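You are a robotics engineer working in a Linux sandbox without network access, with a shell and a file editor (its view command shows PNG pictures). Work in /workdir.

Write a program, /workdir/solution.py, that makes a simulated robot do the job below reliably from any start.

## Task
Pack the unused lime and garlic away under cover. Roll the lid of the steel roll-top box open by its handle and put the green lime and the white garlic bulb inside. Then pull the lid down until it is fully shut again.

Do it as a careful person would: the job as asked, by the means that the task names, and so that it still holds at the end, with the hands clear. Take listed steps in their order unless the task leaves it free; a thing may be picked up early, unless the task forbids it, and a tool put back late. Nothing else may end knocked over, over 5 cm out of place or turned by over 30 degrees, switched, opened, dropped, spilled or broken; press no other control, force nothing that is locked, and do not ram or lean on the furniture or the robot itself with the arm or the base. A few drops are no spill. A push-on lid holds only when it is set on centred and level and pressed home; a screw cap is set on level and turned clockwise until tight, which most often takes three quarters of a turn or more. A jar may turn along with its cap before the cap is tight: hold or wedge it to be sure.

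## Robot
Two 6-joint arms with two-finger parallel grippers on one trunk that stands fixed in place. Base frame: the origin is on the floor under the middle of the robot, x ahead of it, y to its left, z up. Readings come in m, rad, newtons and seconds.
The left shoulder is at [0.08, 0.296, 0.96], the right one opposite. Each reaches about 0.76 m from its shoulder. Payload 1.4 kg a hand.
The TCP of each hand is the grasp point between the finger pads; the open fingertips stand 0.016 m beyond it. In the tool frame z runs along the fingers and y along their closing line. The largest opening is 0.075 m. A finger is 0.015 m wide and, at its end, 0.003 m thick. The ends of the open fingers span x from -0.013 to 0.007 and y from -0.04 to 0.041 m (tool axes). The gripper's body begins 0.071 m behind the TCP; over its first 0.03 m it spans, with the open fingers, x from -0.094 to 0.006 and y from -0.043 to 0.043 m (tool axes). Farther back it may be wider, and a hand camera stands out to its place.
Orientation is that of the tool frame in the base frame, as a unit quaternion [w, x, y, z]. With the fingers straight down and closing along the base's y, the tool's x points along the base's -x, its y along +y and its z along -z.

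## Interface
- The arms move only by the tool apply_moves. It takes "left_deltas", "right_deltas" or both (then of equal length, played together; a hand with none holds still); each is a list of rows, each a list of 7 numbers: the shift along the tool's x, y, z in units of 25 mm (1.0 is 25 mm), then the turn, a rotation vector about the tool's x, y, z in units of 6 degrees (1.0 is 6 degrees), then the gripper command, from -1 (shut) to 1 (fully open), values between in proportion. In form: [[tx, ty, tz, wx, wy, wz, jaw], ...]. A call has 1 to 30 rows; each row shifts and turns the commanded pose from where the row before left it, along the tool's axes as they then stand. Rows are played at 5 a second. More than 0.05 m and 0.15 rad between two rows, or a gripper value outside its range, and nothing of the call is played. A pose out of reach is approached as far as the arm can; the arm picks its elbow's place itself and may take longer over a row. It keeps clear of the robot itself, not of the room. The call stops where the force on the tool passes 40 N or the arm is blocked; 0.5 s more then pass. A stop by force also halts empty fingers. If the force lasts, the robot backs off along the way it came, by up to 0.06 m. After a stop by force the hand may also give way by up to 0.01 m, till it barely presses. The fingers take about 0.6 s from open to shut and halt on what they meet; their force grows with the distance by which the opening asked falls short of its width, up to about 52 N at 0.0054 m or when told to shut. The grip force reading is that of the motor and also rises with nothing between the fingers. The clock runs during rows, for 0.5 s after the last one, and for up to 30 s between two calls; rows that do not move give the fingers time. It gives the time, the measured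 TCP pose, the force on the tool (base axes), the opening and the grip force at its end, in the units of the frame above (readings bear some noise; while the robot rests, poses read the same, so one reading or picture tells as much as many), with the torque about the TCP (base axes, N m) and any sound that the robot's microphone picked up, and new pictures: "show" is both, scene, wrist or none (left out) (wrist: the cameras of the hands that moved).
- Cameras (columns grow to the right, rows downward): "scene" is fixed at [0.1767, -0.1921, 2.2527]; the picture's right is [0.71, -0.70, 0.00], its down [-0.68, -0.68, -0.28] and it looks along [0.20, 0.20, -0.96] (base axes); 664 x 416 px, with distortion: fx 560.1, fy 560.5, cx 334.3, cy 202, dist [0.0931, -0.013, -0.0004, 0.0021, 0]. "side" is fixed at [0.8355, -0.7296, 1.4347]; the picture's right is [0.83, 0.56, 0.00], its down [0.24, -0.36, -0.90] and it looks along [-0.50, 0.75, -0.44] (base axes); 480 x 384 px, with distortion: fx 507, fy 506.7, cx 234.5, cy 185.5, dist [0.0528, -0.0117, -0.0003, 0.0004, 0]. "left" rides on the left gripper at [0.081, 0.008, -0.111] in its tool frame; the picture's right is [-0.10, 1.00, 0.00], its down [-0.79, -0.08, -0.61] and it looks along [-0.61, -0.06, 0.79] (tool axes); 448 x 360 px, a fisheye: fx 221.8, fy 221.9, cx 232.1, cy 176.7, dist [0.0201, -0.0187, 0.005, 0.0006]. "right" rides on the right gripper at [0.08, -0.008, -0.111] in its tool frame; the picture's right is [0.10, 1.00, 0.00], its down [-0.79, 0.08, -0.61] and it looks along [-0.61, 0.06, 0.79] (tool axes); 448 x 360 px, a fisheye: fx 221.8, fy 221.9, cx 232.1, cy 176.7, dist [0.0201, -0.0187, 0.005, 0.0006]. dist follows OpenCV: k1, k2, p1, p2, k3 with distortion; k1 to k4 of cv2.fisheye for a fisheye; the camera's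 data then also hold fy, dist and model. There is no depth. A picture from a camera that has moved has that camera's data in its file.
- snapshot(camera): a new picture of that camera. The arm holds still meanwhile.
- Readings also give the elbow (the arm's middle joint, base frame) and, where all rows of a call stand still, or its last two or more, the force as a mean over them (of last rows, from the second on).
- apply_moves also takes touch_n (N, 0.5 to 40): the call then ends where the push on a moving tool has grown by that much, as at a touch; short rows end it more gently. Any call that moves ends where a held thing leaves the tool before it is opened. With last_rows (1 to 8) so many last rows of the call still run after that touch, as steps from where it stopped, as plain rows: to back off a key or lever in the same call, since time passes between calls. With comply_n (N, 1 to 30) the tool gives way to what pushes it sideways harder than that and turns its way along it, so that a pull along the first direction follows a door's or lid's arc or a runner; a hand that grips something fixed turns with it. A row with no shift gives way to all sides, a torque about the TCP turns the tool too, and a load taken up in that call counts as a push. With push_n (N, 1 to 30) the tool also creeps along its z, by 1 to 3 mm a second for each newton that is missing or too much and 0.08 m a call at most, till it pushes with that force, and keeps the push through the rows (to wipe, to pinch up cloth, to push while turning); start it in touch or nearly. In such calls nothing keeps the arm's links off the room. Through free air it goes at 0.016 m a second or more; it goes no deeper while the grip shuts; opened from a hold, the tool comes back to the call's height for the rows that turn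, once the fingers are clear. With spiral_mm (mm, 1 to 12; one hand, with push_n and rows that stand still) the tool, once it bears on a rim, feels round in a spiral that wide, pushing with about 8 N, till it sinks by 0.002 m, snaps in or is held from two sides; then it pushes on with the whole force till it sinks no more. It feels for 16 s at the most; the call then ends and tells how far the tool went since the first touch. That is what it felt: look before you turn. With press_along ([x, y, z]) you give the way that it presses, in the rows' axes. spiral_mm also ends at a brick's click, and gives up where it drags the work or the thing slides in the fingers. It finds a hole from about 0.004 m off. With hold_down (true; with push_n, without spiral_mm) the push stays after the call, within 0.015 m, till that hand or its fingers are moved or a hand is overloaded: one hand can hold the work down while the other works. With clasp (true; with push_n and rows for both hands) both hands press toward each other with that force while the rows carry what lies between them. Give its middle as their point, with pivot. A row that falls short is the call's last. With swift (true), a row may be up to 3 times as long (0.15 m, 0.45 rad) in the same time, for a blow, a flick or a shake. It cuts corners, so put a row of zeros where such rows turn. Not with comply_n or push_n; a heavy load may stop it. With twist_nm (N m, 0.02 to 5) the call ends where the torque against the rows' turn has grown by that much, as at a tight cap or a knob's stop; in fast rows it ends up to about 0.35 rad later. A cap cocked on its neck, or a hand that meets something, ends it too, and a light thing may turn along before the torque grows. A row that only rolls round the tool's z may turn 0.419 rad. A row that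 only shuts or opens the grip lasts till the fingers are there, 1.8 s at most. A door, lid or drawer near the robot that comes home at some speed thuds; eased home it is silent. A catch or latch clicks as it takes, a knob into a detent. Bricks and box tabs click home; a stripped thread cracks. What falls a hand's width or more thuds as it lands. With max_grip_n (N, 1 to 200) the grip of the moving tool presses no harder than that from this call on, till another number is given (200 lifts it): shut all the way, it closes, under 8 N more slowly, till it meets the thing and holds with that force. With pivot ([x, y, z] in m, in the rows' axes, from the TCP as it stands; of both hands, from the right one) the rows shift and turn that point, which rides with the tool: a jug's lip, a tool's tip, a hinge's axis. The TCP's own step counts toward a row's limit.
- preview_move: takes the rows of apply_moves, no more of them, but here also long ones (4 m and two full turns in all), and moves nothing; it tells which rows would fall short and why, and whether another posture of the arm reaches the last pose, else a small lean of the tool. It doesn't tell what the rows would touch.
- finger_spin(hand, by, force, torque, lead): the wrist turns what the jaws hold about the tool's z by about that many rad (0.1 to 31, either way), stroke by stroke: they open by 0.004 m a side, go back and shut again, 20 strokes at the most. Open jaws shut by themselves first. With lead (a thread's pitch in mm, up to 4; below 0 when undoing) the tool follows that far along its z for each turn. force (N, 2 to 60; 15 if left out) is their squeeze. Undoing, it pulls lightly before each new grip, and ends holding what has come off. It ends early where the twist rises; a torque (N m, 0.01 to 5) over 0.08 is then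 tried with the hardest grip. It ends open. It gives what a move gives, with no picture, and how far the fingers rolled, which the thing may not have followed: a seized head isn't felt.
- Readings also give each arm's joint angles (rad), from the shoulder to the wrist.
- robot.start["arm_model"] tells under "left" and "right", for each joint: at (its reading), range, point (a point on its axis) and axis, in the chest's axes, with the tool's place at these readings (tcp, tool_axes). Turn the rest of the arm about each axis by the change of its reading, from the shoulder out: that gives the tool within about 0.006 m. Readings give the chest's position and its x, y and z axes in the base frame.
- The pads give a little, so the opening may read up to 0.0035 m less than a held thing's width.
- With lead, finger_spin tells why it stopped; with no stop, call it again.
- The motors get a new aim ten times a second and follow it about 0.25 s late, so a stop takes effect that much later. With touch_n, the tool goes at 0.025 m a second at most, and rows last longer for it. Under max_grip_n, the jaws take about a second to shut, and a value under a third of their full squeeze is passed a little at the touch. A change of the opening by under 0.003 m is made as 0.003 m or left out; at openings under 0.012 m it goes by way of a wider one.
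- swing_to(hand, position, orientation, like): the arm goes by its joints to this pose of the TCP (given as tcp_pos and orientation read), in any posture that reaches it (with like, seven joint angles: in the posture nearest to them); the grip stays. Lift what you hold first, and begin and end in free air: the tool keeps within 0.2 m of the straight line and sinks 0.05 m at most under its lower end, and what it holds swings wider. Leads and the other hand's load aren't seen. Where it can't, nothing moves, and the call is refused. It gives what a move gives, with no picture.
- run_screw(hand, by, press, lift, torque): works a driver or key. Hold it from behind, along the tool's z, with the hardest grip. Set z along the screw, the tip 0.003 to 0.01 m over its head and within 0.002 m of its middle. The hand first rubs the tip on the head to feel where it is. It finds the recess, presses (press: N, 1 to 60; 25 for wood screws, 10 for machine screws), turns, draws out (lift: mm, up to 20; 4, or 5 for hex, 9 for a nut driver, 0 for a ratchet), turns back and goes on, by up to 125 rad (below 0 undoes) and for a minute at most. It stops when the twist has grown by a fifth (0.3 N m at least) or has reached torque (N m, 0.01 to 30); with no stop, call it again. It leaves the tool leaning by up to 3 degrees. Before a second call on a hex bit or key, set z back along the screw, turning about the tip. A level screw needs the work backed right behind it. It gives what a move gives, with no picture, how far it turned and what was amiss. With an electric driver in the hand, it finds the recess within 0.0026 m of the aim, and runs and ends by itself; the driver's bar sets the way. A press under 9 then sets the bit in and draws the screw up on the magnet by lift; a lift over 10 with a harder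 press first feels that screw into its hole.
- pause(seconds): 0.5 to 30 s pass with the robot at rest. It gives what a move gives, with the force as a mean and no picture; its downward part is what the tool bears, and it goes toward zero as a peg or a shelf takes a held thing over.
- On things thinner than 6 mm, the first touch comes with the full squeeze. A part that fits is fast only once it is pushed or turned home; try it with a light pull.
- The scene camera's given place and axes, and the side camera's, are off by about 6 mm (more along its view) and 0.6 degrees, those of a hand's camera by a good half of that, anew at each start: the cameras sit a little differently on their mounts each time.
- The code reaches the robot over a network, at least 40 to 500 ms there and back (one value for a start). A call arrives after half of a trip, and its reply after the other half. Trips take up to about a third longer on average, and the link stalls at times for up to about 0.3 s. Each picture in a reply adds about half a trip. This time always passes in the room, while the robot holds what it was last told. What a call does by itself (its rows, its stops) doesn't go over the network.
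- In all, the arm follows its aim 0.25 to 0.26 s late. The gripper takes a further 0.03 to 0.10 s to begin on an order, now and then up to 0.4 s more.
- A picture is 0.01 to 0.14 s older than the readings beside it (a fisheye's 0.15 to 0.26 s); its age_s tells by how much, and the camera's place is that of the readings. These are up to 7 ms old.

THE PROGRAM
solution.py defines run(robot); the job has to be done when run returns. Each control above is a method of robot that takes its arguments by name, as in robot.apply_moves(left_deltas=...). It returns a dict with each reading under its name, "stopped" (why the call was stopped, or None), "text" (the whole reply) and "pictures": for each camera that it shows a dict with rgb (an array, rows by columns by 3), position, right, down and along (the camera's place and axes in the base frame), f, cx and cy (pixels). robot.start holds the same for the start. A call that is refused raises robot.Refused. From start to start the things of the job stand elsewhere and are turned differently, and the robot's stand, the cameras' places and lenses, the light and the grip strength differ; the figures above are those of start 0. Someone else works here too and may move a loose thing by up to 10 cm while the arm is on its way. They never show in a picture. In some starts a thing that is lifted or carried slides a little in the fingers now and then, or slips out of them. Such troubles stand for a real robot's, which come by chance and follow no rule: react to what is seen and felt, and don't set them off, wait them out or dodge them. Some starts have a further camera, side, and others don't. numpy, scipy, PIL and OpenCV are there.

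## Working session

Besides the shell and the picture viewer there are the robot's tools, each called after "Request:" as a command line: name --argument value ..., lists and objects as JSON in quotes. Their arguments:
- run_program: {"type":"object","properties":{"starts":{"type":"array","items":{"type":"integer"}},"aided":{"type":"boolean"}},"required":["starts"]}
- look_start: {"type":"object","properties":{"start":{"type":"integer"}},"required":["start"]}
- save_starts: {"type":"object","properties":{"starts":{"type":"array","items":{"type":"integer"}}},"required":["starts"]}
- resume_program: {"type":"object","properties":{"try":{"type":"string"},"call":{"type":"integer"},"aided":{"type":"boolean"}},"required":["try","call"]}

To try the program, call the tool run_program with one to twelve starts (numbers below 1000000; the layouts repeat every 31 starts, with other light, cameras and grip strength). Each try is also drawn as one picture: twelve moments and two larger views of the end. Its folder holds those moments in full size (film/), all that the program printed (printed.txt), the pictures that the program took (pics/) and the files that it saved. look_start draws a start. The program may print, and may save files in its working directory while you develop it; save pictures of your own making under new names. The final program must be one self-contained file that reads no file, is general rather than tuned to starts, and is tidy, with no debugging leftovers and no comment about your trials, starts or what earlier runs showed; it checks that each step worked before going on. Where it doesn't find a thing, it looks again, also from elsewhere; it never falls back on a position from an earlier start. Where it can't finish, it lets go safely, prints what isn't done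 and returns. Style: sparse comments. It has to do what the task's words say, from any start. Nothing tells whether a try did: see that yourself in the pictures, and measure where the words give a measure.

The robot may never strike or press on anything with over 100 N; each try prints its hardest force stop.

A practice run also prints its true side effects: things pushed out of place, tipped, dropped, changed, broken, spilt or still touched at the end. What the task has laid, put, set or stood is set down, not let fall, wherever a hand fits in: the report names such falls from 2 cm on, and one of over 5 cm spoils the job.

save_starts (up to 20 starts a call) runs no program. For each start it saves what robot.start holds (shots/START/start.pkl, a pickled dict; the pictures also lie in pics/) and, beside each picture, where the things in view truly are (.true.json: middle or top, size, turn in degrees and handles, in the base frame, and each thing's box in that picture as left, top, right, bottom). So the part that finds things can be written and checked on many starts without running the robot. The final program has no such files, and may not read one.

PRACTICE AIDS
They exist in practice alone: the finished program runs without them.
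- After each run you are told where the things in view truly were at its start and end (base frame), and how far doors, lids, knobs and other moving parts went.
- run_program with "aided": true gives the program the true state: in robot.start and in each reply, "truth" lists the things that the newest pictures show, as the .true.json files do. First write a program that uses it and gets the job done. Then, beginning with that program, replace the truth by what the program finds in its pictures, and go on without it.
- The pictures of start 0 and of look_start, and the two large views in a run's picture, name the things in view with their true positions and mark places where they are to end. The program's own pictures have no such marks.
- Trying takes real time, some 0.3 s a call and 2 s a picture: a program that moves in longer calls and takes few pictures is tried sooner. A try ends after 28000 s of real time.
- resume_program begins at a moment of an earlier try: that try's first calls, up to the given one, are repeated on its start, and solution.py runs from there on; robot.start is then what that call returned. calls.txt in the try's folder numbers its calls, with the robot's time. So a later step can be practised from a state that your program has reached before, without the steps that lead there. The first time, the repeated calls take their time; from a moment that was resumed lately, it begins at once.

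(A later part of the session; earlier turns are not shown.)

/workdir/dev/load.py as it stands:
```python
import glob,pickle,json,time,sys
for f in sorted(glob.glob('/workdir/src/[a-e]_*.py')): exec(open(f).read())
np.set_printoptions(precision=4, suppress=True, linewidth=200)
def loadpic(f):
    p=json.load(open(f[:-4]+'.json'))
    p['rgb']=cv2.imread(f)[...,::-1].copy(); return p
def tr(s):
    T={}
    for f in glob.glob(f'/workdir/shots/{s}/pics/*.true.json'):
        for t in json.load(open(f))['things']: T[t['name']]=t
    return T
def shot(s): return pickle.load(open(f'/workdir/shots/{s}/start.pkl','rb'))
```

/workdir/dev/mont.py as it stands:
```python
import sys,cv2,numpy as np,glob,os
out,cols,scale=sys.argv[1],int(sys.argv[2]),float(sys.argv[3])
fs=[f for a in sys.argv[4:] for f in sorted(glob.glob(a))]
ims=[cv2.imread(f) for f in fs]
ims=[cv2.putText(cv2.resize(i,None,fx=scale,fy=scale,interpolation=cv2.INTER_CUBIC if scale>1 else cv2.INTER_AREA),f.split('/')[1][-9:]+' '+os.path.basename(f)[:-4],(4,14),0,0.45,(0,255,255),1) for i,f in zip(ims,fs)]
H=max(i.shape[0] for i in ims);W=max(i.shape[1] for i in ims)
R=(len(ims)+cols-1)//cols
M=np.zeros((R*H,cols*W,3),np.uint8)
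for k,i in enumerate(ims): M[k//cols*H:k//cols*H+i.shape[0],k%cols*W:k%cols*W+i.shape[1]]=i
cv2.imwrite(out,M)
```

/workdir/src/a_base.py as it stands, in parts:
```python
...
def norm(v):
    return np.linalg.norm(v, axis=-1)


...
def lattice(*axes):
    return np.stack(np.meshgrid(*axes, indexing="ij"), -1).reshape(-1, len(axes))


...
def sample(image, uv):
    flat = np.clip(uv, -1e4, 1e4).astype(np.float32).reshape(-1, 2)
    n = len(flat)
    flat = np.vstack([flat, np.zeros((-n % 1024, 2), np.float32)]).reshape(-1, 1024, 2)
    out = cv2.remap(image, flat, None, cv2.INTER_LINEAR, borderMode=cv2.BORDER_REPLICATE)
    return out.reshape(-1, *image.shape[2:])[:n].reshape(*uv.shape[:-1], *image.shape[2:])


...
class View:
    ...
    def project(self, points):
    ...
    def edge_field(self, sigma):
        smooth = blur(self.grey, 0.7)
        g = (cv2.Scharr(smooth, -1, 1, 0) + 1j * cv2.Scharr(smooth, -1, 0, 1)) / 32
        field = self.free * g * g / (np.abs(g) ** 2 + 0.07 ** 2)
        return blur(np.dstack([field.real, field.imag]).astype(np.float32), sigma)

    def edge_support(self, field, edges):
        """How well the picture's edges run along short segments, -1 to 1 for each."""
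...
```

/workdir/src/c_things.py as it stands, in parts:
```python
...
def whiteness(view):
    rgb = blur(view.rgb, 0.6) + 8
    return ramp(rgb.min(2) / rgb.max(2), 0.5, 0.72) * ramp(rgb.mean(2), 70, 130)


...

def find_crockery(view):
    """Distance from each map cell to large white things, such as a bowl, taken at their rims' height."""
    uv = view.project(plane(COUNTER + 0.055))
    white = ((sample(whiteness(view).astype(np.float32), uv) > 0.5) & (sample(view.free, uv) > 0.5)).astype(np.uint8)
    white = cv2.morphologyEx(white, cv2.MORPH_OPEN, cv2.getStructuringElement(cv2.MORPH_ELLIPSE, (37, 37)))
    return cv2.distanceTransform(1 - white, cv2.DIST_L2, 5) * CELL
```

View /workdir/start0/pics/000_scene.png

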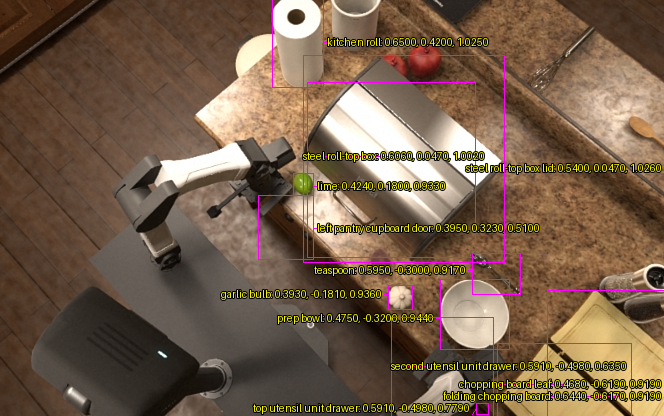

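View /workdir/start0/pics/000_side.png

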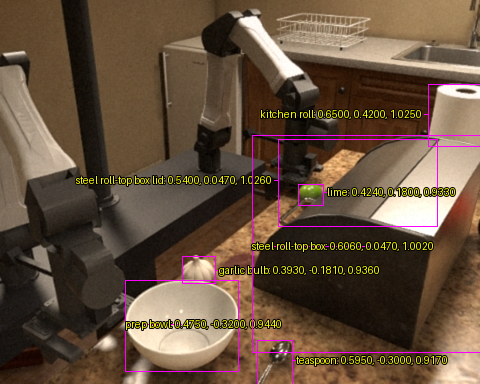

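```bash
cd /workdir; ls runs/007_start6 runs/007_start6/pics | head -80; cat runs/007_start6/printed.txt | head -60; python -c "
exec(open('dev/load.py').read())
s=shot(0)
print(s.keys()); print(s['text'][:1500]); print(s['pictures'].keys(), s['pictures']['left'].keys())
for k,v in tr(0).items(): print(k,v)
"; nproc
```

```text
runs/007_start6:
calls.txt
film
film.png
log.pkl
pics
printed.txt
solution.py

runs/007_start6/pics:
000_left.json
000_left.png
000_right.json
000_right.png
000_scene.json
000_scene.png
000_side.json
000_side.png
002_right.json
002_right.png
002_scene.json
002_scene.png
004_right.json
004_right.png
005_right.json
005_right.png
007_right.json
007_right.png
008_right.json
008_right.png
009_right.json
009_right.png
011_right.json
011_right.png
012_right.json
012_right.png
013_right.json
013_right.png
015_right.json
015_right.png
016_right.json
016_right.png
017_right.json
017_right.png
019_right.json
019_right.png
020_right.json
020_right.png
021_right.json
021_right.png
023_right.json
023_right.png
024_right.json
024_right.png
025_right.json
025_right.png
028_right.json
028_right.png
028_scene.json
028_scene.png
029_right.json
029_right.png
030_right.json
030_right.png
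032_right.json
032_right.png
033_right.json
033_right.png
034_right.json
034_right.png
036_right.json
036_right.png
037_right.json
037_right.png
038_right.json
038_right.png
040_right.json
040_right.png
041_right.json
041_right.png
free -0.0 [0.694, -0.062, 0.92] 0.11 pitch 45 Ft 2.0 Fr -4.4 Ty 0.07 bar [-17.  -2.   3.] 0.038 0.0 
grip -0.0 [0.694, -0.062, 0.92] 0.11 pitch 44 Ft 0.2 Fr -2.4 Ty -0.12 bar [-15.   4.   1.] 0.0079 35.7 
open f 2.0 lag 5.3 read 0.7 | 0.6 [0.694, -0.062, 0.92] 0.11 pitch 46 Ft 7.5 Fr 0.3 Ty -0.12 bar [-17.   5.   2.] 0.0083 35.3 
open f 4.1 lag 1.8 read 5.0 | 4.8 [0.694, -0.062, 0.92] 0.11 pitch 45 Ft 6.7 Fr 0.0 Ty -0.01 bar [-17.   5.   1.] 0.0079 34.7 
open f 4.5 lag 0.3 read 10.6 | 10.5 [0.694, -0.062, 0.92] 0.11 pitch 44 Ft 8.2 Fr -0.4 Ty 0.18 bar [-18.   5.   2.] 0.0079 35.0 
open f 4.2 lag -2.1 read 18.7 | 18.6 [0.694, -0.062, 0.92] 0.11 pitch 42 Ft 8.5 Fr -0.9 Ty 0.07 bar [-17.   4.   1.] 0.0083 36.7 
open f 2.6 lag 0.7 read 24.0 | 23.9 [0.694, -0.062, 0.92] 0.11 pitch 44 Ft 10.3 Fr -1.3 Ty 0.09 bar [-17.   4.   1.] 0.0083 37.5 
open f 2.5 lag 0.7 read 29.3 | 29.2 [0.694, -0.062, 0.92] 0.11 pitch 44 Ft 12.2 Fr -1.5 Ty -0.11 bar [-17.   4.   0.] 0.0083 36.9 
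open f 2.4 lag 0.3 read 34.9 | 34.8 [0.694, -0.062, 0.92] 0.11 pitch 44 Ft 11.8 Fr -0.0 Ty 0.03 bar [-17.   4.   1.] 0.0083 36.4 
open f 2.0 lag 0.8 read 40.1 | 40.1 [0.694, -0.062, 0.92] 0.11 pitch 42 Ft 3.8 Fr 0.2 Ty 0.18 bar [-17.   4.   1.] 0.0079 35.5 
open f 1.9 lag 2.0 read 44.1 | 44.2 [0.694, -0.062, 0.92] 0.11 pitch 39 Ft 7.8 Fr 0.2 Ty 0.08 bar [-16.   3.  -0.] 0.0083 36.3 
open f 2.4 lag 1.3 read 48.8 | 48.8 [0.694, -0.062, 0.92] 0.11 pitch 35 Ft 9.6 Fr 1.0 Ty 0.13 bar [-17.   2.  -0.] 0.0083 37.4 
open f 2.6 lag 0.9 read 53.9 | 54.0 [0.694, -0.062, 0.92] 0.11 pitch 31 Ft 3.4 Fr 1.0 Ty 0.12 bar [-16.   1.  -1.] 0.0083 36.6 
open f 2.5 lag 0.8 read 59.1 | 59.1 [0.694, -0.062, 0.92] 0.11 pitch 27 Ft 4.2 Fr 1.1 Ty 0.07 bar [-16.   0.  -2.] 0.0079 35.4 
open f 2.4 lag 0.8 read 64.3 | 64.3 [0.694, -0.062, 0.92] 0.11 pitch 23 Ft 5.1 Fr 0.7 Ty 0.21 bar [-15.  -0.  -2.] 0.0079 34.8 
open f 2.3 lag 0.8 read 69.6 | 69.4 [0.694, -0.062, 0.92] 0.11 pitch 19 Ft 4.5 Fr 0.8 Ty 0.19 bar [-15.  -1.  -2.] 0.0079 34.7 
open f 2.2 lag 0.4 read 75.2 | 74.9 [0.694, -0.062, 0.92] 0.11 pitch 14 Ft 1.4 Fr 0.3 Ty 0.11 bar [-14.  -2.  -3.] 0.0079 34.1 
rel 75.1 [0.694, -0.062, 0.92] 0.11 pitch 13 Ft -1.9 Fr -0.4 Ty 0.08 bar [-14.  -1.  -2.] 0.0297 0.0 
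grip 75.3 [0.694, -0.062, 0.92] 0.11 pitch 14 Ft 2.2 Fr 0.3 Ty 0.07 bar [-16.  -2.  -2.] 0.0079 28.4 
close f 2.0 lag 1.9 read 71.0 | 71.8 [0.694, -0.062, 0.92] 0.11 pitch 17 Ft -12.4 Fr -0.6 Ty -0.16 bar [-13.  -2.   1.] 0.0079 29.3 
close f 2.4 lag 1.6 read 66.6 | 67.4 [0.694, -0.062, 0.92] 0.11 pitch 21 Ft -8.0 Fr -0.3 Ty -0.11 bar [-14.  -2.  -0.] 0.0079 29.0 
close f 2.7 lag 1.2 read 61.8 | 62.5 [0.694, -0.062, 0.92] 0.11 pitch 25 Ft -0.3 Fr -0.3 Ty -0.12 bar [-15.  -1.   1.] 0.0079 29.2 
close f 2.8 lag 1.7 read 57.5 | 58.4 [0.694, -0.062, 0.92] 0.11 pitch 28 Ft -6.5 Fr 1.1 Ty -0.24 bar [-16.  -1.   0.] 0.0079 29.6 
close f 3.2 lag 1.2 read 52.7 | 53.6 [0.694, -0.062, 0.92] 0.11 pitch 32 Ft -5.6 Fr 0.0 Ty -0.14 bar [-15.  -0.   1.] 0.0083 30.4 
close f 3.3 lag 1.1 read 47.8 | 48.5 [0.694, -0.062, 0.92] 0.11 pitch 36 Ft -3.3 Fr 0.1 Ty -0.12 bar [-17.   0.   0.] 0.0083 30.5 
close f 3.3 lag -0.3 read 41.5 | 42.0 [0.694, -0.062, 0.92] 0.11 pitch 41 Ft -2.5 Fr -0.5 Ty -0.1 bar [-18.   1.   0.] 0.0079 29.3 
close f 2.7 lag 1.8 read 37.3 | 37.8 [0.694, -0.062, 0.92] 0.11 pitch 43 Ft -7.9 Fr 1.1 Ty -0.25 bar [-18.   2.   0.] 0.0083 29.6 
close f 3.1 lag 0.3 read 31.6 | 32.1 [0.694, -0.062, 0.92] 0.11 pitch 44 Ft -8.4 Fr 0.6 Ty -0.21 bar [-19.   2.   0.] 0.0083 30.8 
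close f 2.7 lag -1.0 read 24.6 | 25.1 [0.694, -0.062, 0.92] 0.11 pitch 46 Ft -6.1 Fr 1.9 Ty -0.22 bar [-20.   2.  -1.] 0.0083 30.1 
close f 1.7 lag -1.0 read 17.6 | 18.0 [0.694, -0.062, 0.92] 0.11 pitch 45 Ft -4.5 Fr 2.4 Ty -0.14 bar [-20.   3.  -0.] 0.0083 30.5 
close f 0.7 lag 0.4 read 12.0 | 12.5 [0.694, -0.062, 0.92] 0.11 pitch 44 Ft -3.7 Fr 2.9 Ty -0.12 bar [-20.   2.  -0.] 0.0079 29.8 
close f 0.4 lag 0.1 read 6.1 | 6.5 [0.694, -0.062, 0.92] 0.11 pitch 44 Ft -2.4 Fr 3.2 Ty -0.16 bar [-20.   3.  -0.] 0.0079 29.0 
close f 0.0 lag 1.3 read 1.4 | 1.9 [0.694, -0.062, 0.92] 0.11 pitch 44 Ft -1.7 Fr 2.3 Ty -0.18 bar [-21.   4.  -0.] 0.0079 29.1 
close f 0.2 lag 0.7 read 0.7 | 1.3 [0.694, -0.062, 0.92] 0.11 pitch 44 Ft -2.1 Fr 3.1 Ty -0.1 bar [-21.   3.  -0.] 0.0079 29.1 
   ## ['heard: thud']
free -0.0 [0.694, -0.062, 0.92] 0.11 pitch 46 Ft 1.9 Fr 1.4 Ty -0.04 bar [-38.  -2.  76.] 0.038 0.1 
dict_keys(['stopped', 'text', 'time', 'left_tcp_pos', 'left_orientation', 'left_contact_force', 'left_torque', 'left_width', 'left_grasp_force', 'left_joint angles', 'left_elbow', 'right_tcp_pos', 'right_orientation', 'right_contact_force', 'right_torque', 'right_width', 'right_grasp_force', 'right_joint angles', 'right_elbow', 'chest position', 'chest axes', 'pictures', 'arm_model'])
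time: 0.0
left_tcp_pos: [0.3001, 0.2458, 0.8845]
left_orientation: [0.003, 0.0, 1.0, 0.002]
left_contact_force: [-0.4, 0.7, 0.0]
left_torque: [-0.03, -0.01, -0.02]
left_width: 0.075
left_grasp_force: 0.1
left_joint angles: [0.19, 0.133, 0.0, 2.072, 0.932, 1.574, 0.192]
left_elbow: [0.1139, 0.2901, 1.2219]
right_tcp_pos: [0.2934, -0.3757, 0.8839]
right_orientation: [0.003, 0.001, 1.0, 0.002]
right_contact_force: [-0.7, 0.8, -0.5]
right_torque: [-0.01, -0.02, -0.01]
right_width: 0.075
right_grasp_force: 0.0
right_joint angles: [-0.269, 0.129, 0.0, 2.077, 0.932, 1.566, -0.267]
right_elbow: [0.1119, -0.314, 1.2221]
chest position: [-0.0, -0.0001, 0.96]
chest axes: [[1.0, 0.0, 0.0], [0.0, 1.0, 0.0], [0.0, 0.0, 1.0]]
dict_keys(['scene', 'right', 'left', 'side']) dict_keys(['position', 'right', 'down', 'along', 'f', 'cx', 'cy', 'fy', 'dist', 'model', 'age_s', 'rgb'])
steel roll-top box lid {'name': 'steel roll-top box lid', 'centre': [0.54, 0.047, 1.026], 'handles': [[0.449, 0.047, 0.963]], 'moves': 'turns', 'axis': [0.0, 1.0, 0.0], 'pivot': [0.65, 0.047, 0.92], 'now': -0.0, 'shut_open': [0.0, 78.0], 'box': [-11, 267, 201, 429]}
lime {'name': 'lime', 'centre': [0.424, 0.18, 0.933], 'size': [0.059, 0.048, 0.046], 'yaw': -107.0, 'tilt': 0, 'foot_top_z': [0.91, 0.956], 'box': [135, 313, 172, 344]}
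garlic bulb {'name': 'garlic bulb', 'centre': [0.393, -0.181, 0.936], 'size': [0.056, 0.056, 0.052], 'yaw': -43.0, 'tilt': 3, 'foot_top_z': [0.908, 0.964], 'box': [-15, 248, -9, 263]}
prep bowl {'name': 'prep bowl', 'centre': [0.475, -0.32, 0.944], 'size': [0.15, 0.148, 0.068], 'yaw': 90.0, 'tilt': 0, 'foot_top_z': [0.91, 0.978], 'box': [-11, 265, 2, 300]}
chopping board leaf {'name': 'chopping board leaf', 'centre': [0.468, -0.619, 0.919], 'handles': [[0.388, -0.62, 0.921]], 'moves': 'turns', 'axis': [0.0, 1.0, 0.0], 'pivot': [0.556, -0.62, 0.929], 'now': -0.0, 'shut_open': [180.0, 0.0]}
teaspoon {'name': 'teaspoon', 'centre': [0.595, -0.3, 0.917], 'size': [0.14, 0.029, 0.014], 'yaw': 94.0, 'tilt': 0, 'foot_top_z': [0.91, 0.924], 'handles': [[0.596, -0.319, 0.917]], 'box': [7, 287, 14, 293]}
top utensil unit drawer {'name': 'top utensil unit drawer', 'centre': [0.591, -0.498, 0.779], 'handles': [[0.362, -0.498, 0.797]], 'moves': 'slides', 'axis': [-1.0, 0.0, 0.0], 'now': 0.0, 'shut_open': [0.0, 0.47], 'box': [-21, 177, 29, 225]}
left pantry cupboard door {'name': 'left pantry cupboard door', 'centre': [0.395, 0.323, 0.51], 'handles': [[0.362, 0.188, 0.747]], 'moves': 'turns', 'axis': [0.0, 0.0, -1.0], 'pivot': [0.386, 0.495, 0.509], 'now': 0.0, 'shut_open': [0.0, 108.0], 'box': [176, 75, 430, 222]}
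steel roll-top box {'name': 'steel roll-top box', 'centre': [0.606, 0.047, 1.002], 'size': [0.38, 0.262, 0.185], 'yaw': -90.0, 'tilt': 0, 'foot_top_z': [0.91, 1.095], 'box': [-12, 263, 159, 394]}
second utensil unit drawer {'name': 'second utensil unit drawer', 'centre': [0.591, -0.498, 0.635], 'handles': [[0.362, -0.498, 0.653]], 'moves': 'slides', 'axis': [-1.0, 0.0, 0.0], 'now': 0.0, 'shut_open': [0.0, 0.47], 'box': [-21, 144, 60, 188]}
kitchen roll {'name': 'kitchen roll', 'centre': [0.65, 0.42, 1.025], 'size': [0.112, 0.112, 0.23], 'yaw': 90.0, 'tilt': 0, 'foot_top_z': [0.91, 1.14], 'box': [287, 293, 435, 426]}
folding chopping board {'name': 'folding chopping board', 'centre': [0.644, -0.617, 0.919], 'size': [0.278, 0.16, 0.019], 'yaw': 90.0, 'tilt': 0, 'foot_top_z': [0.91, 0.929], 'handles': [[0.717, -0.615, 0.919]], 'box': [-6, 283, 15, 306]}
2
```

```bash
cd /workdir; python -c "
exec(open('dev/load.py').read())
for s in range(31):
    T=tr(s); S=shot(s)
    lid=T['steel roll-top box lid']; p=np.array(lid['pivot'])
    def rel(n):
        if n not in T: return '      -       '
        c=np.array(T[n]['centre'])-p; return '%6.3f %6.3f '%(c[0],c[1])
    others=[(k,np.round(np.array(v['centre'])[:2]-p[:2],2).tolist()) for k,v in T.items() if 'size' in v and k not in('lime','garlic bulb','prep bowl','steel roll-top box','teaspoon','kitchen roll') and abs(v['centre'][1])<0.55 and v['centre'][0]<p[0]+0.05]
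    print('%2d piv %.3f %6.3f'%(s,p[0],p[1]),'lime',rel('lime'),'%4d'%T['lime']['yaw'],'gar',rel('garlic bulb'),'bowl',rel('prep bowl'),'spoon',rel('teaspoon'),'roll',rel('kitchen roll'),'z0 %.2f'%S['left_tcp_pos'][2], others)
"
```

```text
 0 piv 0.650  0.047 lime -0.226  0.133  -107 gar -0.257 -0.228  bowl -0.175 -0.367  spoon -0.055 -0.347  roll  0.000  0.373  z0 0.88 []
 1 piv 0.675 -0.022 lime -0.168  0.266   -28 gar -0.282 -0.133  bowl -0.200 -0.298  spoon -0.080 -0.278  roll -0.025  0.442  z0 0.88 []
 2 piv 0.675 -0.074 lime -0.251  0.201   -15 gar -0.275 -0.097  bowl -0.200 -0.296  spoon -0.080 -0.276  roll -0.025  0.444  z0 0.89 []
 3 piv 0.675 -0.077 lime -0.297  0.234   -46 gar -0.288 -0.168  bowl -0.200 -0.293  spoon -0.080 -0.273  roll -0.025  0.447  z0 0.88 []
 4 piv 0.675 -0.123 lime -0.205  0.243   138 gar -0.233 -0.143  bowl -0.200 -0.297  spoon -0.080 -0.277  roll -0.025  0.443  z0 0.89 []
 5 piv 0.675 -0.170 lime -0.224  0.192  -122 gar -0.295 -0.047  bowl -0.200 -0.300  spoon -0.080 -0.280  roll -0.025  0.440  z0 0.88 []
 6 piv 0.694 -0.062 lime -0.291  0.185    26 gar -0.254 -0.088  bowl -0.219 -0.308  spoon -0.099 -0.288  roll -0.044  0.432  z0 0.88 []
 7 piv 0.675 -0.072 lime -0.262  0.264  -178 gar -0.276 -0.127  bowl -0.200 -0.298  spoon -0.080 -0.278  roll -0.025  0.442  z0 0.88 []
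 8 piv 0.675 -0.074 lime -0.216  0.283    81 gar -0.270 -0.101  bowl -0.200 -0.296  spoon -0.080 -0.276  roll -0.025  0.444  z0 0.89 []
 9 piv 0.675 -0.057 lime -0.181  0.232    90 gar -0.288 -0.134  bowl -0.200 -0.313  spoon -0.080 -0.293  roll -0.025  0.427  z0 0.89 []
10 piv 0.675 -0.059 lime -0.240  0.219   -33 gar -0.266 -0.152  bowl -0.200 -0.311  spoon -0.080 -0.291  roll -0.025  0.429  z0 0.88 []
11 piv 0.675 -0.008 lime -0.204  0.264  -139 gar -0.292 -0.166  bowl -0.200 -0.312  spoon -0.080 -0.292  roll -0.025  0.428  z0 0.89 []
12 piv 0.675 -0.001 lime -0.255  0.136   -87 gar -0.251 -0.121  bowl -0.198 -0.319  spoon -0.080 -0.299  roll -0.025  0.421  z0 0.89 []
13 piv 0.675 -0.043 lime -0.242  0.161   -33 gar -0.236 -0.122  bowl -0.200 -0.327  spoon -0.080 -0.307  roll -0.025  0.413  z0 0.88 []
14 piv 0.675 -0.017 lime -0.229  0.183    59 gar -0.261 -0.126  bowl -0.200 -0.353  spoon -0.080 -0.333  roll -0.025  0.387  z0 0.89 []
15 piv 0.625  0.022 lime -0.248  0.136   -23 gar -0.273 -0.191  bowl -0.200 -0.392  spoon -0.080 -0.372  roll -0.025  0.348  z0 1.03 []
16 piv 0.675 -0.057 lime -0.156  0.243  -108 gar -0.291 -0.125  bowl -0.200 -0.313  spoon -0.080 -0.293  roll -0.025  0.427  z0 0.88 []
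17 piv 0.675 -0.033 lime -0.269  0.160    38 gar -0.278 -0.134  bowl -0.200 -0.337  spoon -0.080 -0.317  roll -0.025  0.403  z0 0.89 []
18 piv 0.675 -0.033 lime -0.243  0.211    89 gar -0.250 -0.209  bowl -0.200 -0.337  spoon -0.080 -0.317  roll -0.025  0.403  z0 0.89 []
19 piv 0.675 -0.036 lime -0.243  0.138  -167 gar -0.286 -0.069  bowl -0.200 -0.334  spoon -0.080 -0.314  roll -0.025  0.406  z0 0.88 []Traceback (most recent call last):
  File "<string>", line 9, in <module>
    others=[(k,np.round(np.array(v['centre'])[:2]-p[:2],2).tolist()) for k,v in T.items() if 'size' in v and k not in('lime','garlic bulb','prep bowl','steel roll-top box','teaspoon','kitchen roll') and abs(v['centre'][1])<0.55 and v['centre'][0]<p[0]+0.05]
                                                                                                                                                                                                               ~^^^^^^^^^^
KeyError: 'centre'
```

```bash
cd /workdir; python dev/mont.py dev/m0.png 4 0.7 shots/{1,4,6,9,16,18,19,22,23,26,27,29}/pics/*scene.png; cat dev/t1.py | head -60
```

```text
import copy,glob,time,sys
for f in('kin','cam','vis'): exec(open(f'dev/{f}.py').read())
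for run in sys.argv[1:]:
    sc=View(loadpic(run+'/pics/000_scene.png')); M=Counter(sc)
    for f in sorted(glob.glob(run+'/pics/*_left.png')+glob.glob(run+'/pics/*_right.png'))[2:16]:
        v=View(loadpic(f)); sg=1 if 'left' in f else -1
        Rc=Rot.from_matrix(np.array([[-0.1*sg,1,0],[-0.79,-0.08*sg,-0.61],[-0.61,-0.06*sg,0.79]]).T).as_matrix()
        Rt=v.axes@Rc.T; tcp=v.origin-Rt@[0.081,0.008*sg,-0.111]
        free=np.ones(v.grey.shape,np.float32); free[250:,120:360]=0
        t0=time.time(); o=M.register(v,free,tcp)
        if o is None: print(f[-13:],None); continue
        R,t,n,m,sd,res=o
        print(f[-13:],tcp.round(3),'d',((R@tcp+t-tcp)*1000).round(1),'r',np.degrees(rotvec(R)).round(1),n,m,(sd[:3]*1000).round(1),np.degrees(sd[3:]).round(1),'%.1f %.1fs'%(res*1000,time.time()-t0))
```

View /workdir/dev/m0.png

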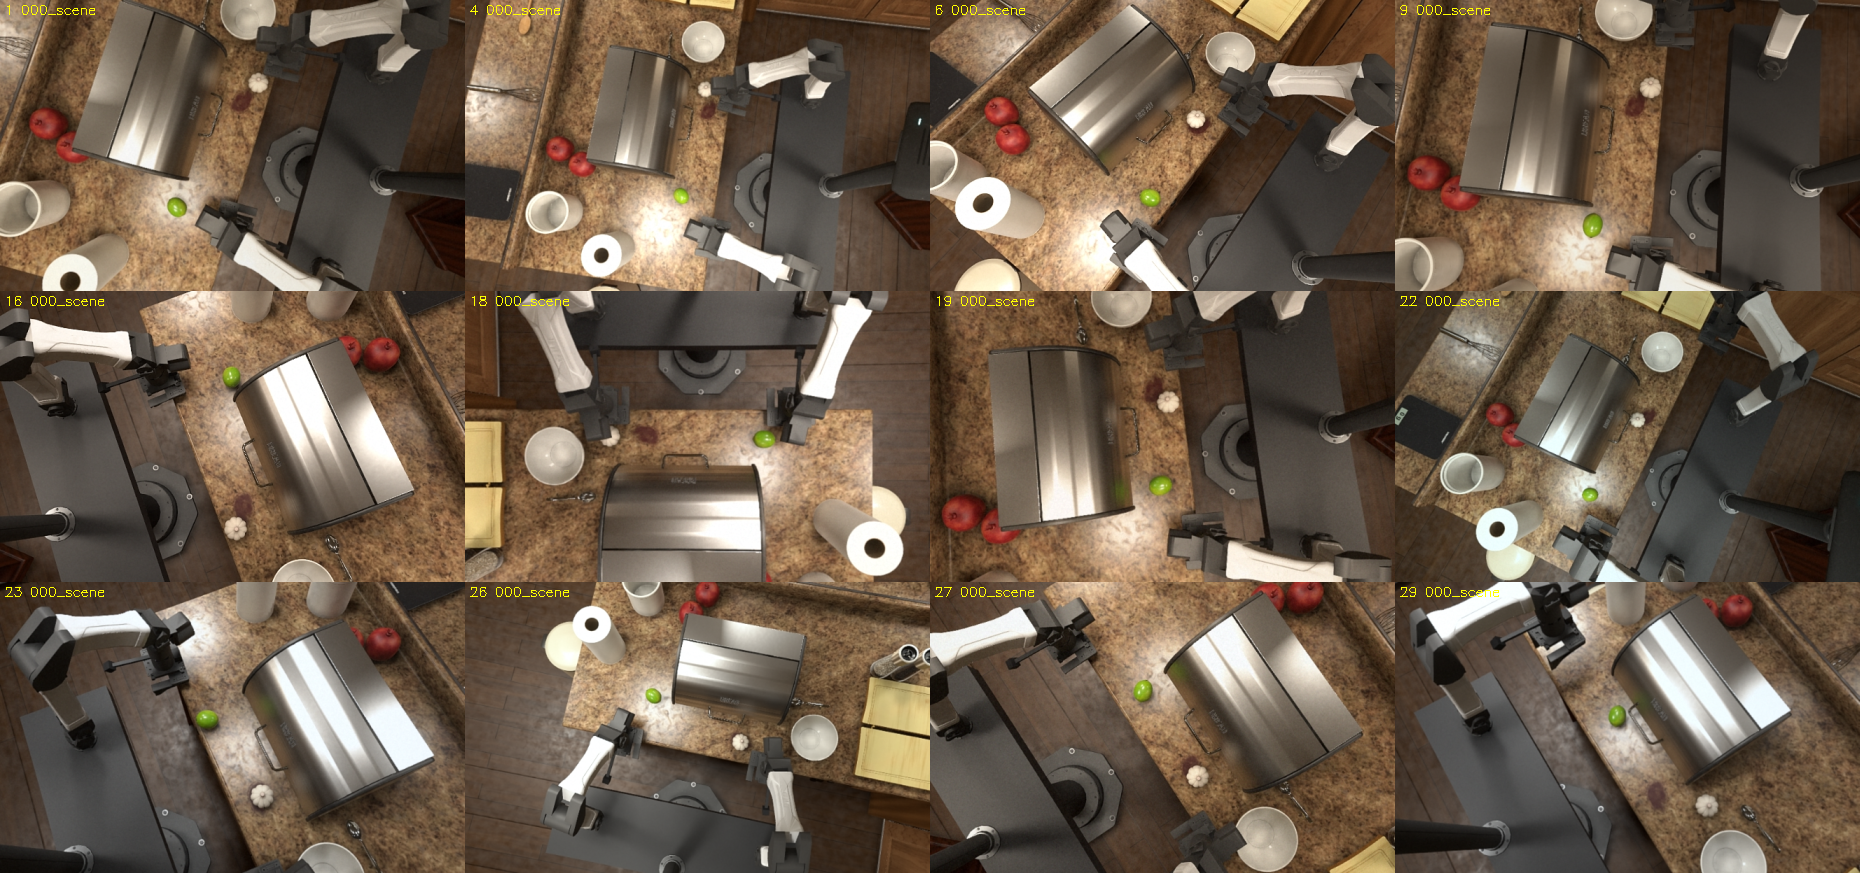

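```bash
cd /workdir; python dev/mont.py dev/m1.png 4 1.0 runs/007_start6/pics/{002,004,012,020,025,028}_right.png runs/007_start6/pics/028_scene.png runs/007_start6/pics/002_scene.png; python -c "
exec(open('dev/load.py').read())
for s in range(20,31):
    T=tr(s); S=shot(s)
    lid=T['steel roll-top box lid']; p=np.array(lid['pivot'])
    def rel(n):
        if n not in T: return '      -       '
        c=np.array(T[n]['centre'])-p; return '%6.3f %6.3f '%(c[0],c[1])
    print('%2d piv %.3f %6.3f'%(s,p[0],p[1]),'lime',rel('lime'),'%4d'%T['lime']['yaw'],'gar',rel('garlic bulb'),'bowl',rel('prep bowl'),'spoon',rel('teaspoon'),'roll',rel('kitchen roll'),S['left_tcp_pos'],S['right_tcp_pos'])
print(set(k for s in range(40) for k in tr(s)))
"
```

```text
20 piv 0.675 -0.018 lime -0.244  0.110    54 gar -0.297 -0.142  bowl -0.200 -0.402  spoon -0.080 -0.382  roll -0.025  0.338  [0.2993, 0.246, 0.885] [0.292, -0.3786, 0.8846]
21 piv 0.625 -0.098 lime -0.222  0.192   175 gar -0.294 -0.165  bowl -0.200 -0.322  spoon -0.080 -0.302  roll -0.025  0.418  [0.3058, 0.3005, 1.0335] [0.2371, -0.4633, 1.035]
22 piv 0.625 -0.055 lime -0.192  0.260  -153 gar -0.227 -0.058  bowl -0.200 -0.315  spoon -0.080 -0.295  roll -0.025  0.425  [0.3055, 0.2998, 1.0334] [0.2366, -0.4631, 1.0347]
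23 piv 0.675  0.045 lime -0.293  0.144   162 gar -0.247 -0.093  bowl -0.200 -0.315  spoon -0.080 -0.295  roll -0.025  0.425  [0.2925, 0.3777, 0.8856] [0.2996, -0.246, 0.8844]
24 piv 0.625 -0.073 lime -0.291  0.241   115 gar -0.254 -0.132  bowl -0.200 -0.297  spoon -0.080 -0.277  roll -0.025  0.443  [0.3064, 0.3026, 1.0321] [0.2369, -0.4632, 1.0346]
25 piv 0.625  0.072 lime -0.270  0.136   -40 gar -0.247 -0.218  bowl -0.200 -0.392  spoon -0.080 -0.372  roll -0.025  0.348  [0.3063, 0.2975, 1.0324] [0.2465, -0.4706, 1.033]
26 piv 0.675 -0.076 lime -0.163  0.256    64 gar -0.258 -0.067  bowl -0.200 -0.294  spoon -0.080 -0.274  roll -0.025  0.446  [0.2984, 0.2447, 0.8846] [0.2998, -0.2435, 0.8847]
27 piv 0.775 -0.077 lime -0.248  0.172    39 gar -0.251 -0.089  bowl -0.200 -0.293  spoon -0.080 -0.273  roll -0.025  0.447  [0.3936, 0.3013, 0.8908] [0.3965, -0.3005, 0.8849]
28 piv 0.675  0.028 lime -0.254  0.141     4 gar -0.294 -0.202  bowl -0.200 -0.398  spoon -0.080 -0.378  roll -0.025  0.342  [0.3001, 0.2439, 0.8846] [0.293, -0.3758, 0.8842]
29 piv 0.625  0.024 lime -0.229  0.066    47 gar -0.162 -0.258  bowl -0.200 -0.394  spoon -0.080 -0.374  roll -0.025  0.346  [0.3116, 0.3003, 1.0328] [0.237, -0.4629, 1.0347]
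30 piv 0.625  0.077 lime -0.298  0.092  -142 gar -0.289 -0.252  bowl -0.200 -0.397  spoon -0.080 -0.377  roll -0.025  0.343  [0.3063, 0.3023, 1.0332] [0.2364, -0.4624, 1.0345]
{'lime', 'left pantry cupboard door', 'chopping board leaf', 'prep bowl', 'garlic bulb', 'steel roll-top box lid', 'steel roll-top box', 'kitchen roll', 'second utensil unit drawer', 'folding chopping board', 'right pantry cupboard door', 'bread bin', 'teaspoon', 'top utensil unit drawer'}
```

View /workdir/dev/m1.png

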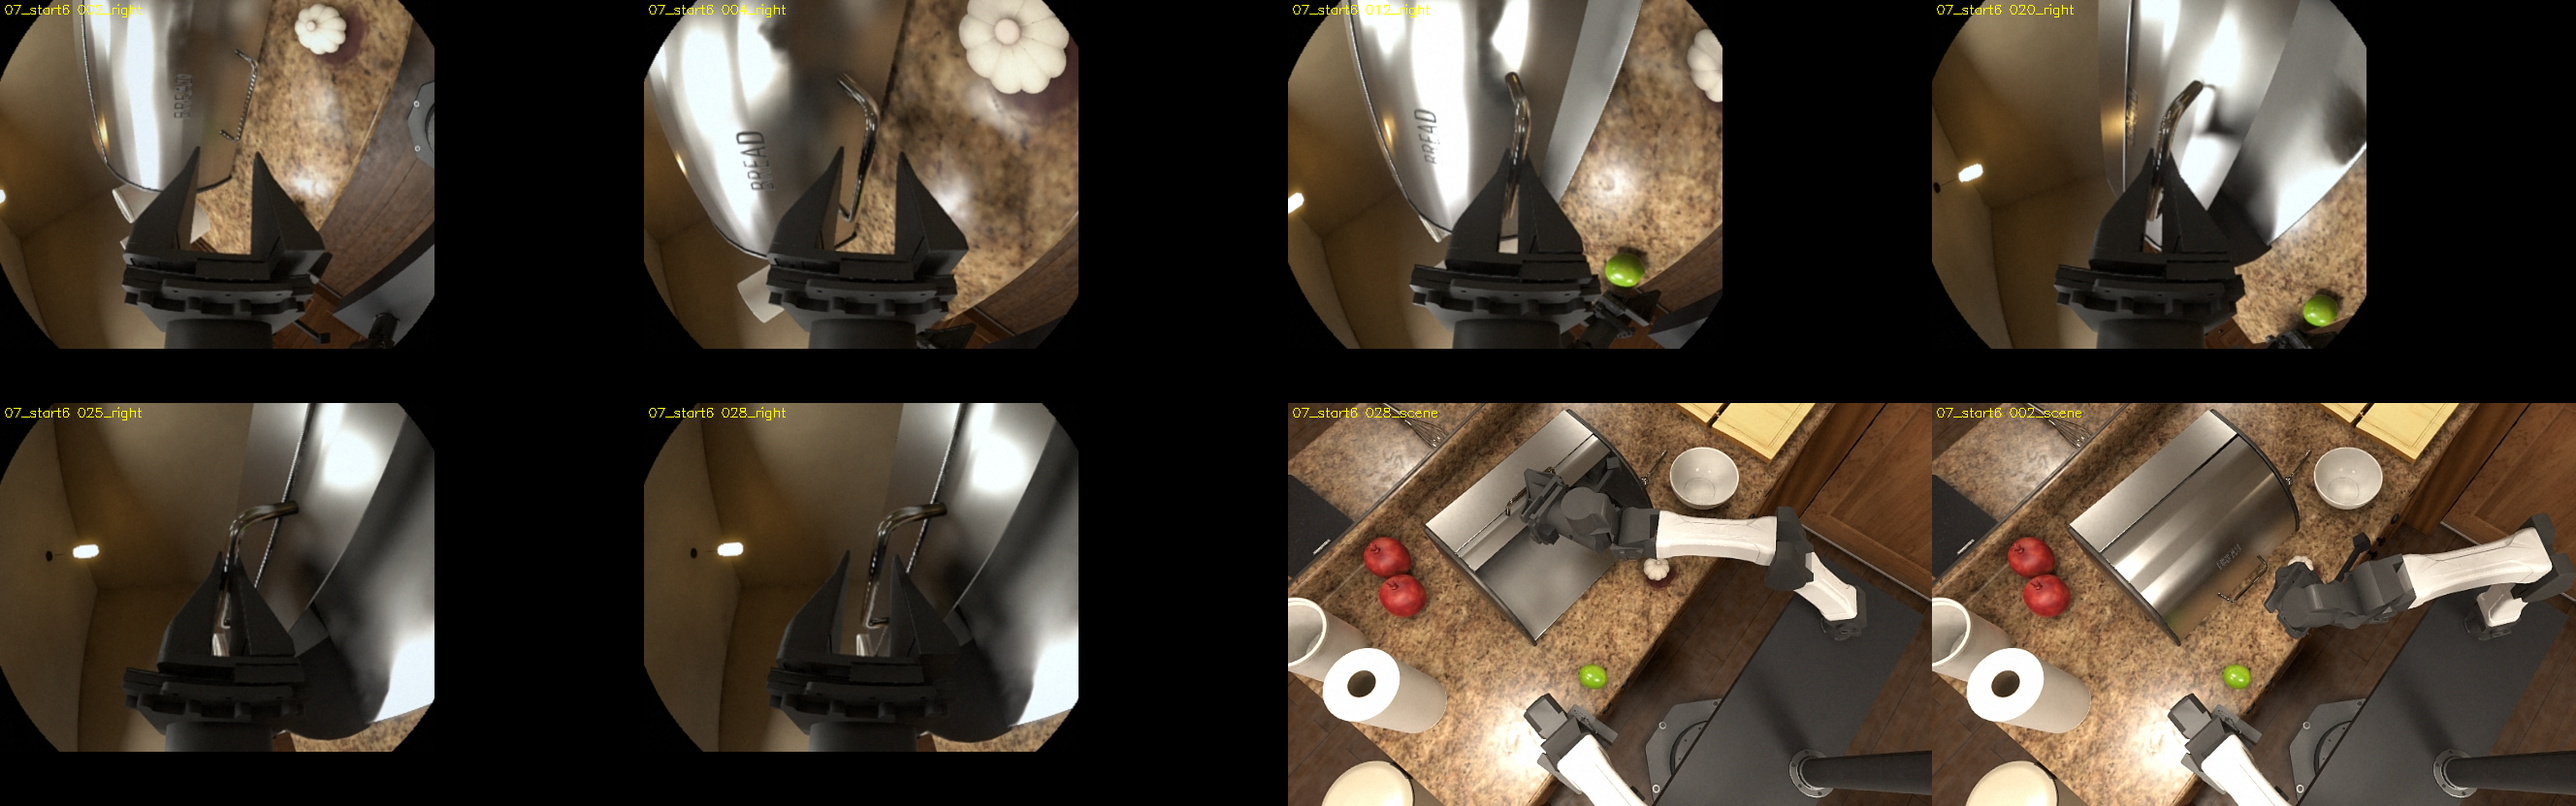

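```bash
cd /workdir; python - <<'E'
s=open('src/c_things.py').read()
i=s.index('def find_crockery')
s=s[:i]+'''def find_cylinders(view):
    """White round things to keep away from, as x, y, radius and height: bowls and kitchen rolls."""
    white, field = whiteness(view).astype(np.float32) * view.free, view.edge_field(1.2)
    angles = np.arange(32)[:, None] * np.pi / 16 + (-0.01, 0.01)
    ring = np.stack([np.cos(angles), np.sin(angles), 0 * angles], -1)
    places = lattice(np.arange(0.3, 0.85, 0.005), np.arange(-0.6, 0.6, 0.005))
    found = []
    for radius, height in ((0.075, 0.068), (0.056, 0.23)):
        tops = np.c_[places, np.full(len(places), COUNTER + height)][:, None]
        inner = view.project(tops + 0.8 * radius * ring[::2, 0])
        seen = np.maximum(sample(view.free, inner).mean(1), 0.35)
        filled = sample(white, inner).mean(1) / seen
        for i in np.flatnonzero(filled > 0.75):
            score = view.edge_support(field, tops[i] + radius * ring).mean() / seen[i]
            if score > 0.3:
                found.append((score, *places[i], radius, height))
    kept = []
    for _, x, y, radius, height in sorted(found, reverse=True):
        if all(np.hypot(x - other[0], y - other[1]) > radius + other[2] for other in kept):
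            kept.append((x, y, radius, height))
    return kept

'''
open('src/c_things.py','w').write(s)
E
cat > dev/t5.py <<'E'
exec(open('dev/load.py').read())
for s in range(40):
    S=shot(s);T=tr(s); v=View(S['pictures']['scene']); t0=time.time()
    k=find_cylinders(v); out=[]
    for n in('prep bowl','kitchen roll'):
        if n not in T: out.append('-'); continue
        c=np.array(T[n]['centre'][:2]); m=[x for x in k if norm(np.array(x[:2])-c)<0.04]
        out.append(('ok%.0f'%(m[0][3]*1000) if m else 'MISS'))
        k=[x for x in k if x not in m]
    print(s,out,np.round(k,3).tolist(),'%.1f'%(time.time()-t0))
E
python dev/t5.py
```

```text
0 ['ok68', 'ok230'] [[0.785, 0.35, 0.056, 0.23]] 0.7
1 ['ok68', 'ok230'] [[0.825, 0.33, 0.056, 0.23]] 0.4
2 ['ok68', 'MISS'] [] 0.4
3 ['ok68', 'MISS'] [[0.8, 0.23, 0.056, 0.23]] 0.7
4 ['ok68', 'ok230'] [[0.82, 0.23, 0.056, 0.23]] 0.7
5 ['ok68', 'MISS'] [] 0.3
6 ['ok68', 'ok230'] [[0.81, 0.375, 0.056, 0.23], [0.575, 0.535, 0.075, 0.068]] 0.5
7 ['ok68', 'MISS'] [[0.805, 0.28, 0.056, 0.23]] 0.3
8 ['ok68', 'MISS'] [[0.805, 0.275, 0.056, 0.23]] 0.4
9 ['ok68', 'MISS'] [[0.825, 0.29, 0.056, 0.23]] 0.3
10 ['ok68', 'MISS'] [] 0.3
11 ['ok68', 'MISS'] [[0.635, 0.15, 0.075, 0.068]] 0.6
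12 ['ok68', 'ok230'] [[0.815, 0.325, 0.056, 0.23]] 0.6
13 ['ok68', 'ok230'] [[0.84, 0.305, 0.056, 0.23]] 0.4
14 ['MISS', 'MISS'] [[0.81, 0.3, 0.056, 0.23]] 0.4
15 ['ok68', 'MISS'] [] 0.4
16 ['ok68', 'MISS'] [] 0.6
17 ['ok68', 'MISS'] [] 0.1
18 ['ok68', 'ok230'] [] 0.6
19 ['ok68', 'MISS'] [] 0.3
20 ['ok68', 'MISS'] [[0.475, -0.29, 0.056, 0.23]] 0.2
21 ['ok68', 'ok230'] [[0.75, 0.225, 0.056, 0.23], [0.435, 0.355, 0.056, 0.23]] 0.3
22 ['ok68', 'ok230'] [[0.755, 0.285, 0.056, 0.23]] 0.7
23 ['ok68', 'MISS'] [] 0.6
24 ['ok68', 'MISS'] [] 0.2
25 ['ok68', 'ok230'] [[0.755, 0.385, 0.056, 0.23]] 0.6
26 ['ok68', 'ok230'] [[0.815, 0.255, 0.056, 0.23]] 0.9
27 ['ok68', 'MISS'] [] 0.4
28 ['ok68', 'MISS'] [] 0.2
29 ['ok68', 'MISS'] [] 0.6
30 ['ok68', 'MISS'] [] 0.4
31 ['ok68', 'MISS'] [] 0.4
32 ['ok68', 'MISS'] [] 0.3
33 ['ok68', 'MISS'] [[0.805, 0.245, 0.056, 0.23]] 0.4
34 ['ok68', 'MISS'] [[0.83, 0.24, 0.056, 0.23]] 0.7
35 ['ok68', 'ok230'] [] 0.5
36 ['MISS', 'ok230'] [[0.83, 0.16, 0.056, 0.23], [0.47, -0.39, 0.056, 0.23]] 0.3
37 ['ok68', 'ok230'] [[0.82, 0.38, 0.056, 0.23], [0.555, 0.51, 0.075, 0.068]] 0.7
38 ['ok68', 'MISS'] [[0.82, 0.28, 0.056, 0.23]] 0.3
39 ['MISS', 'MISS'] [[0.82, 0.235, 0.056, 0.23]] 0.5
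```

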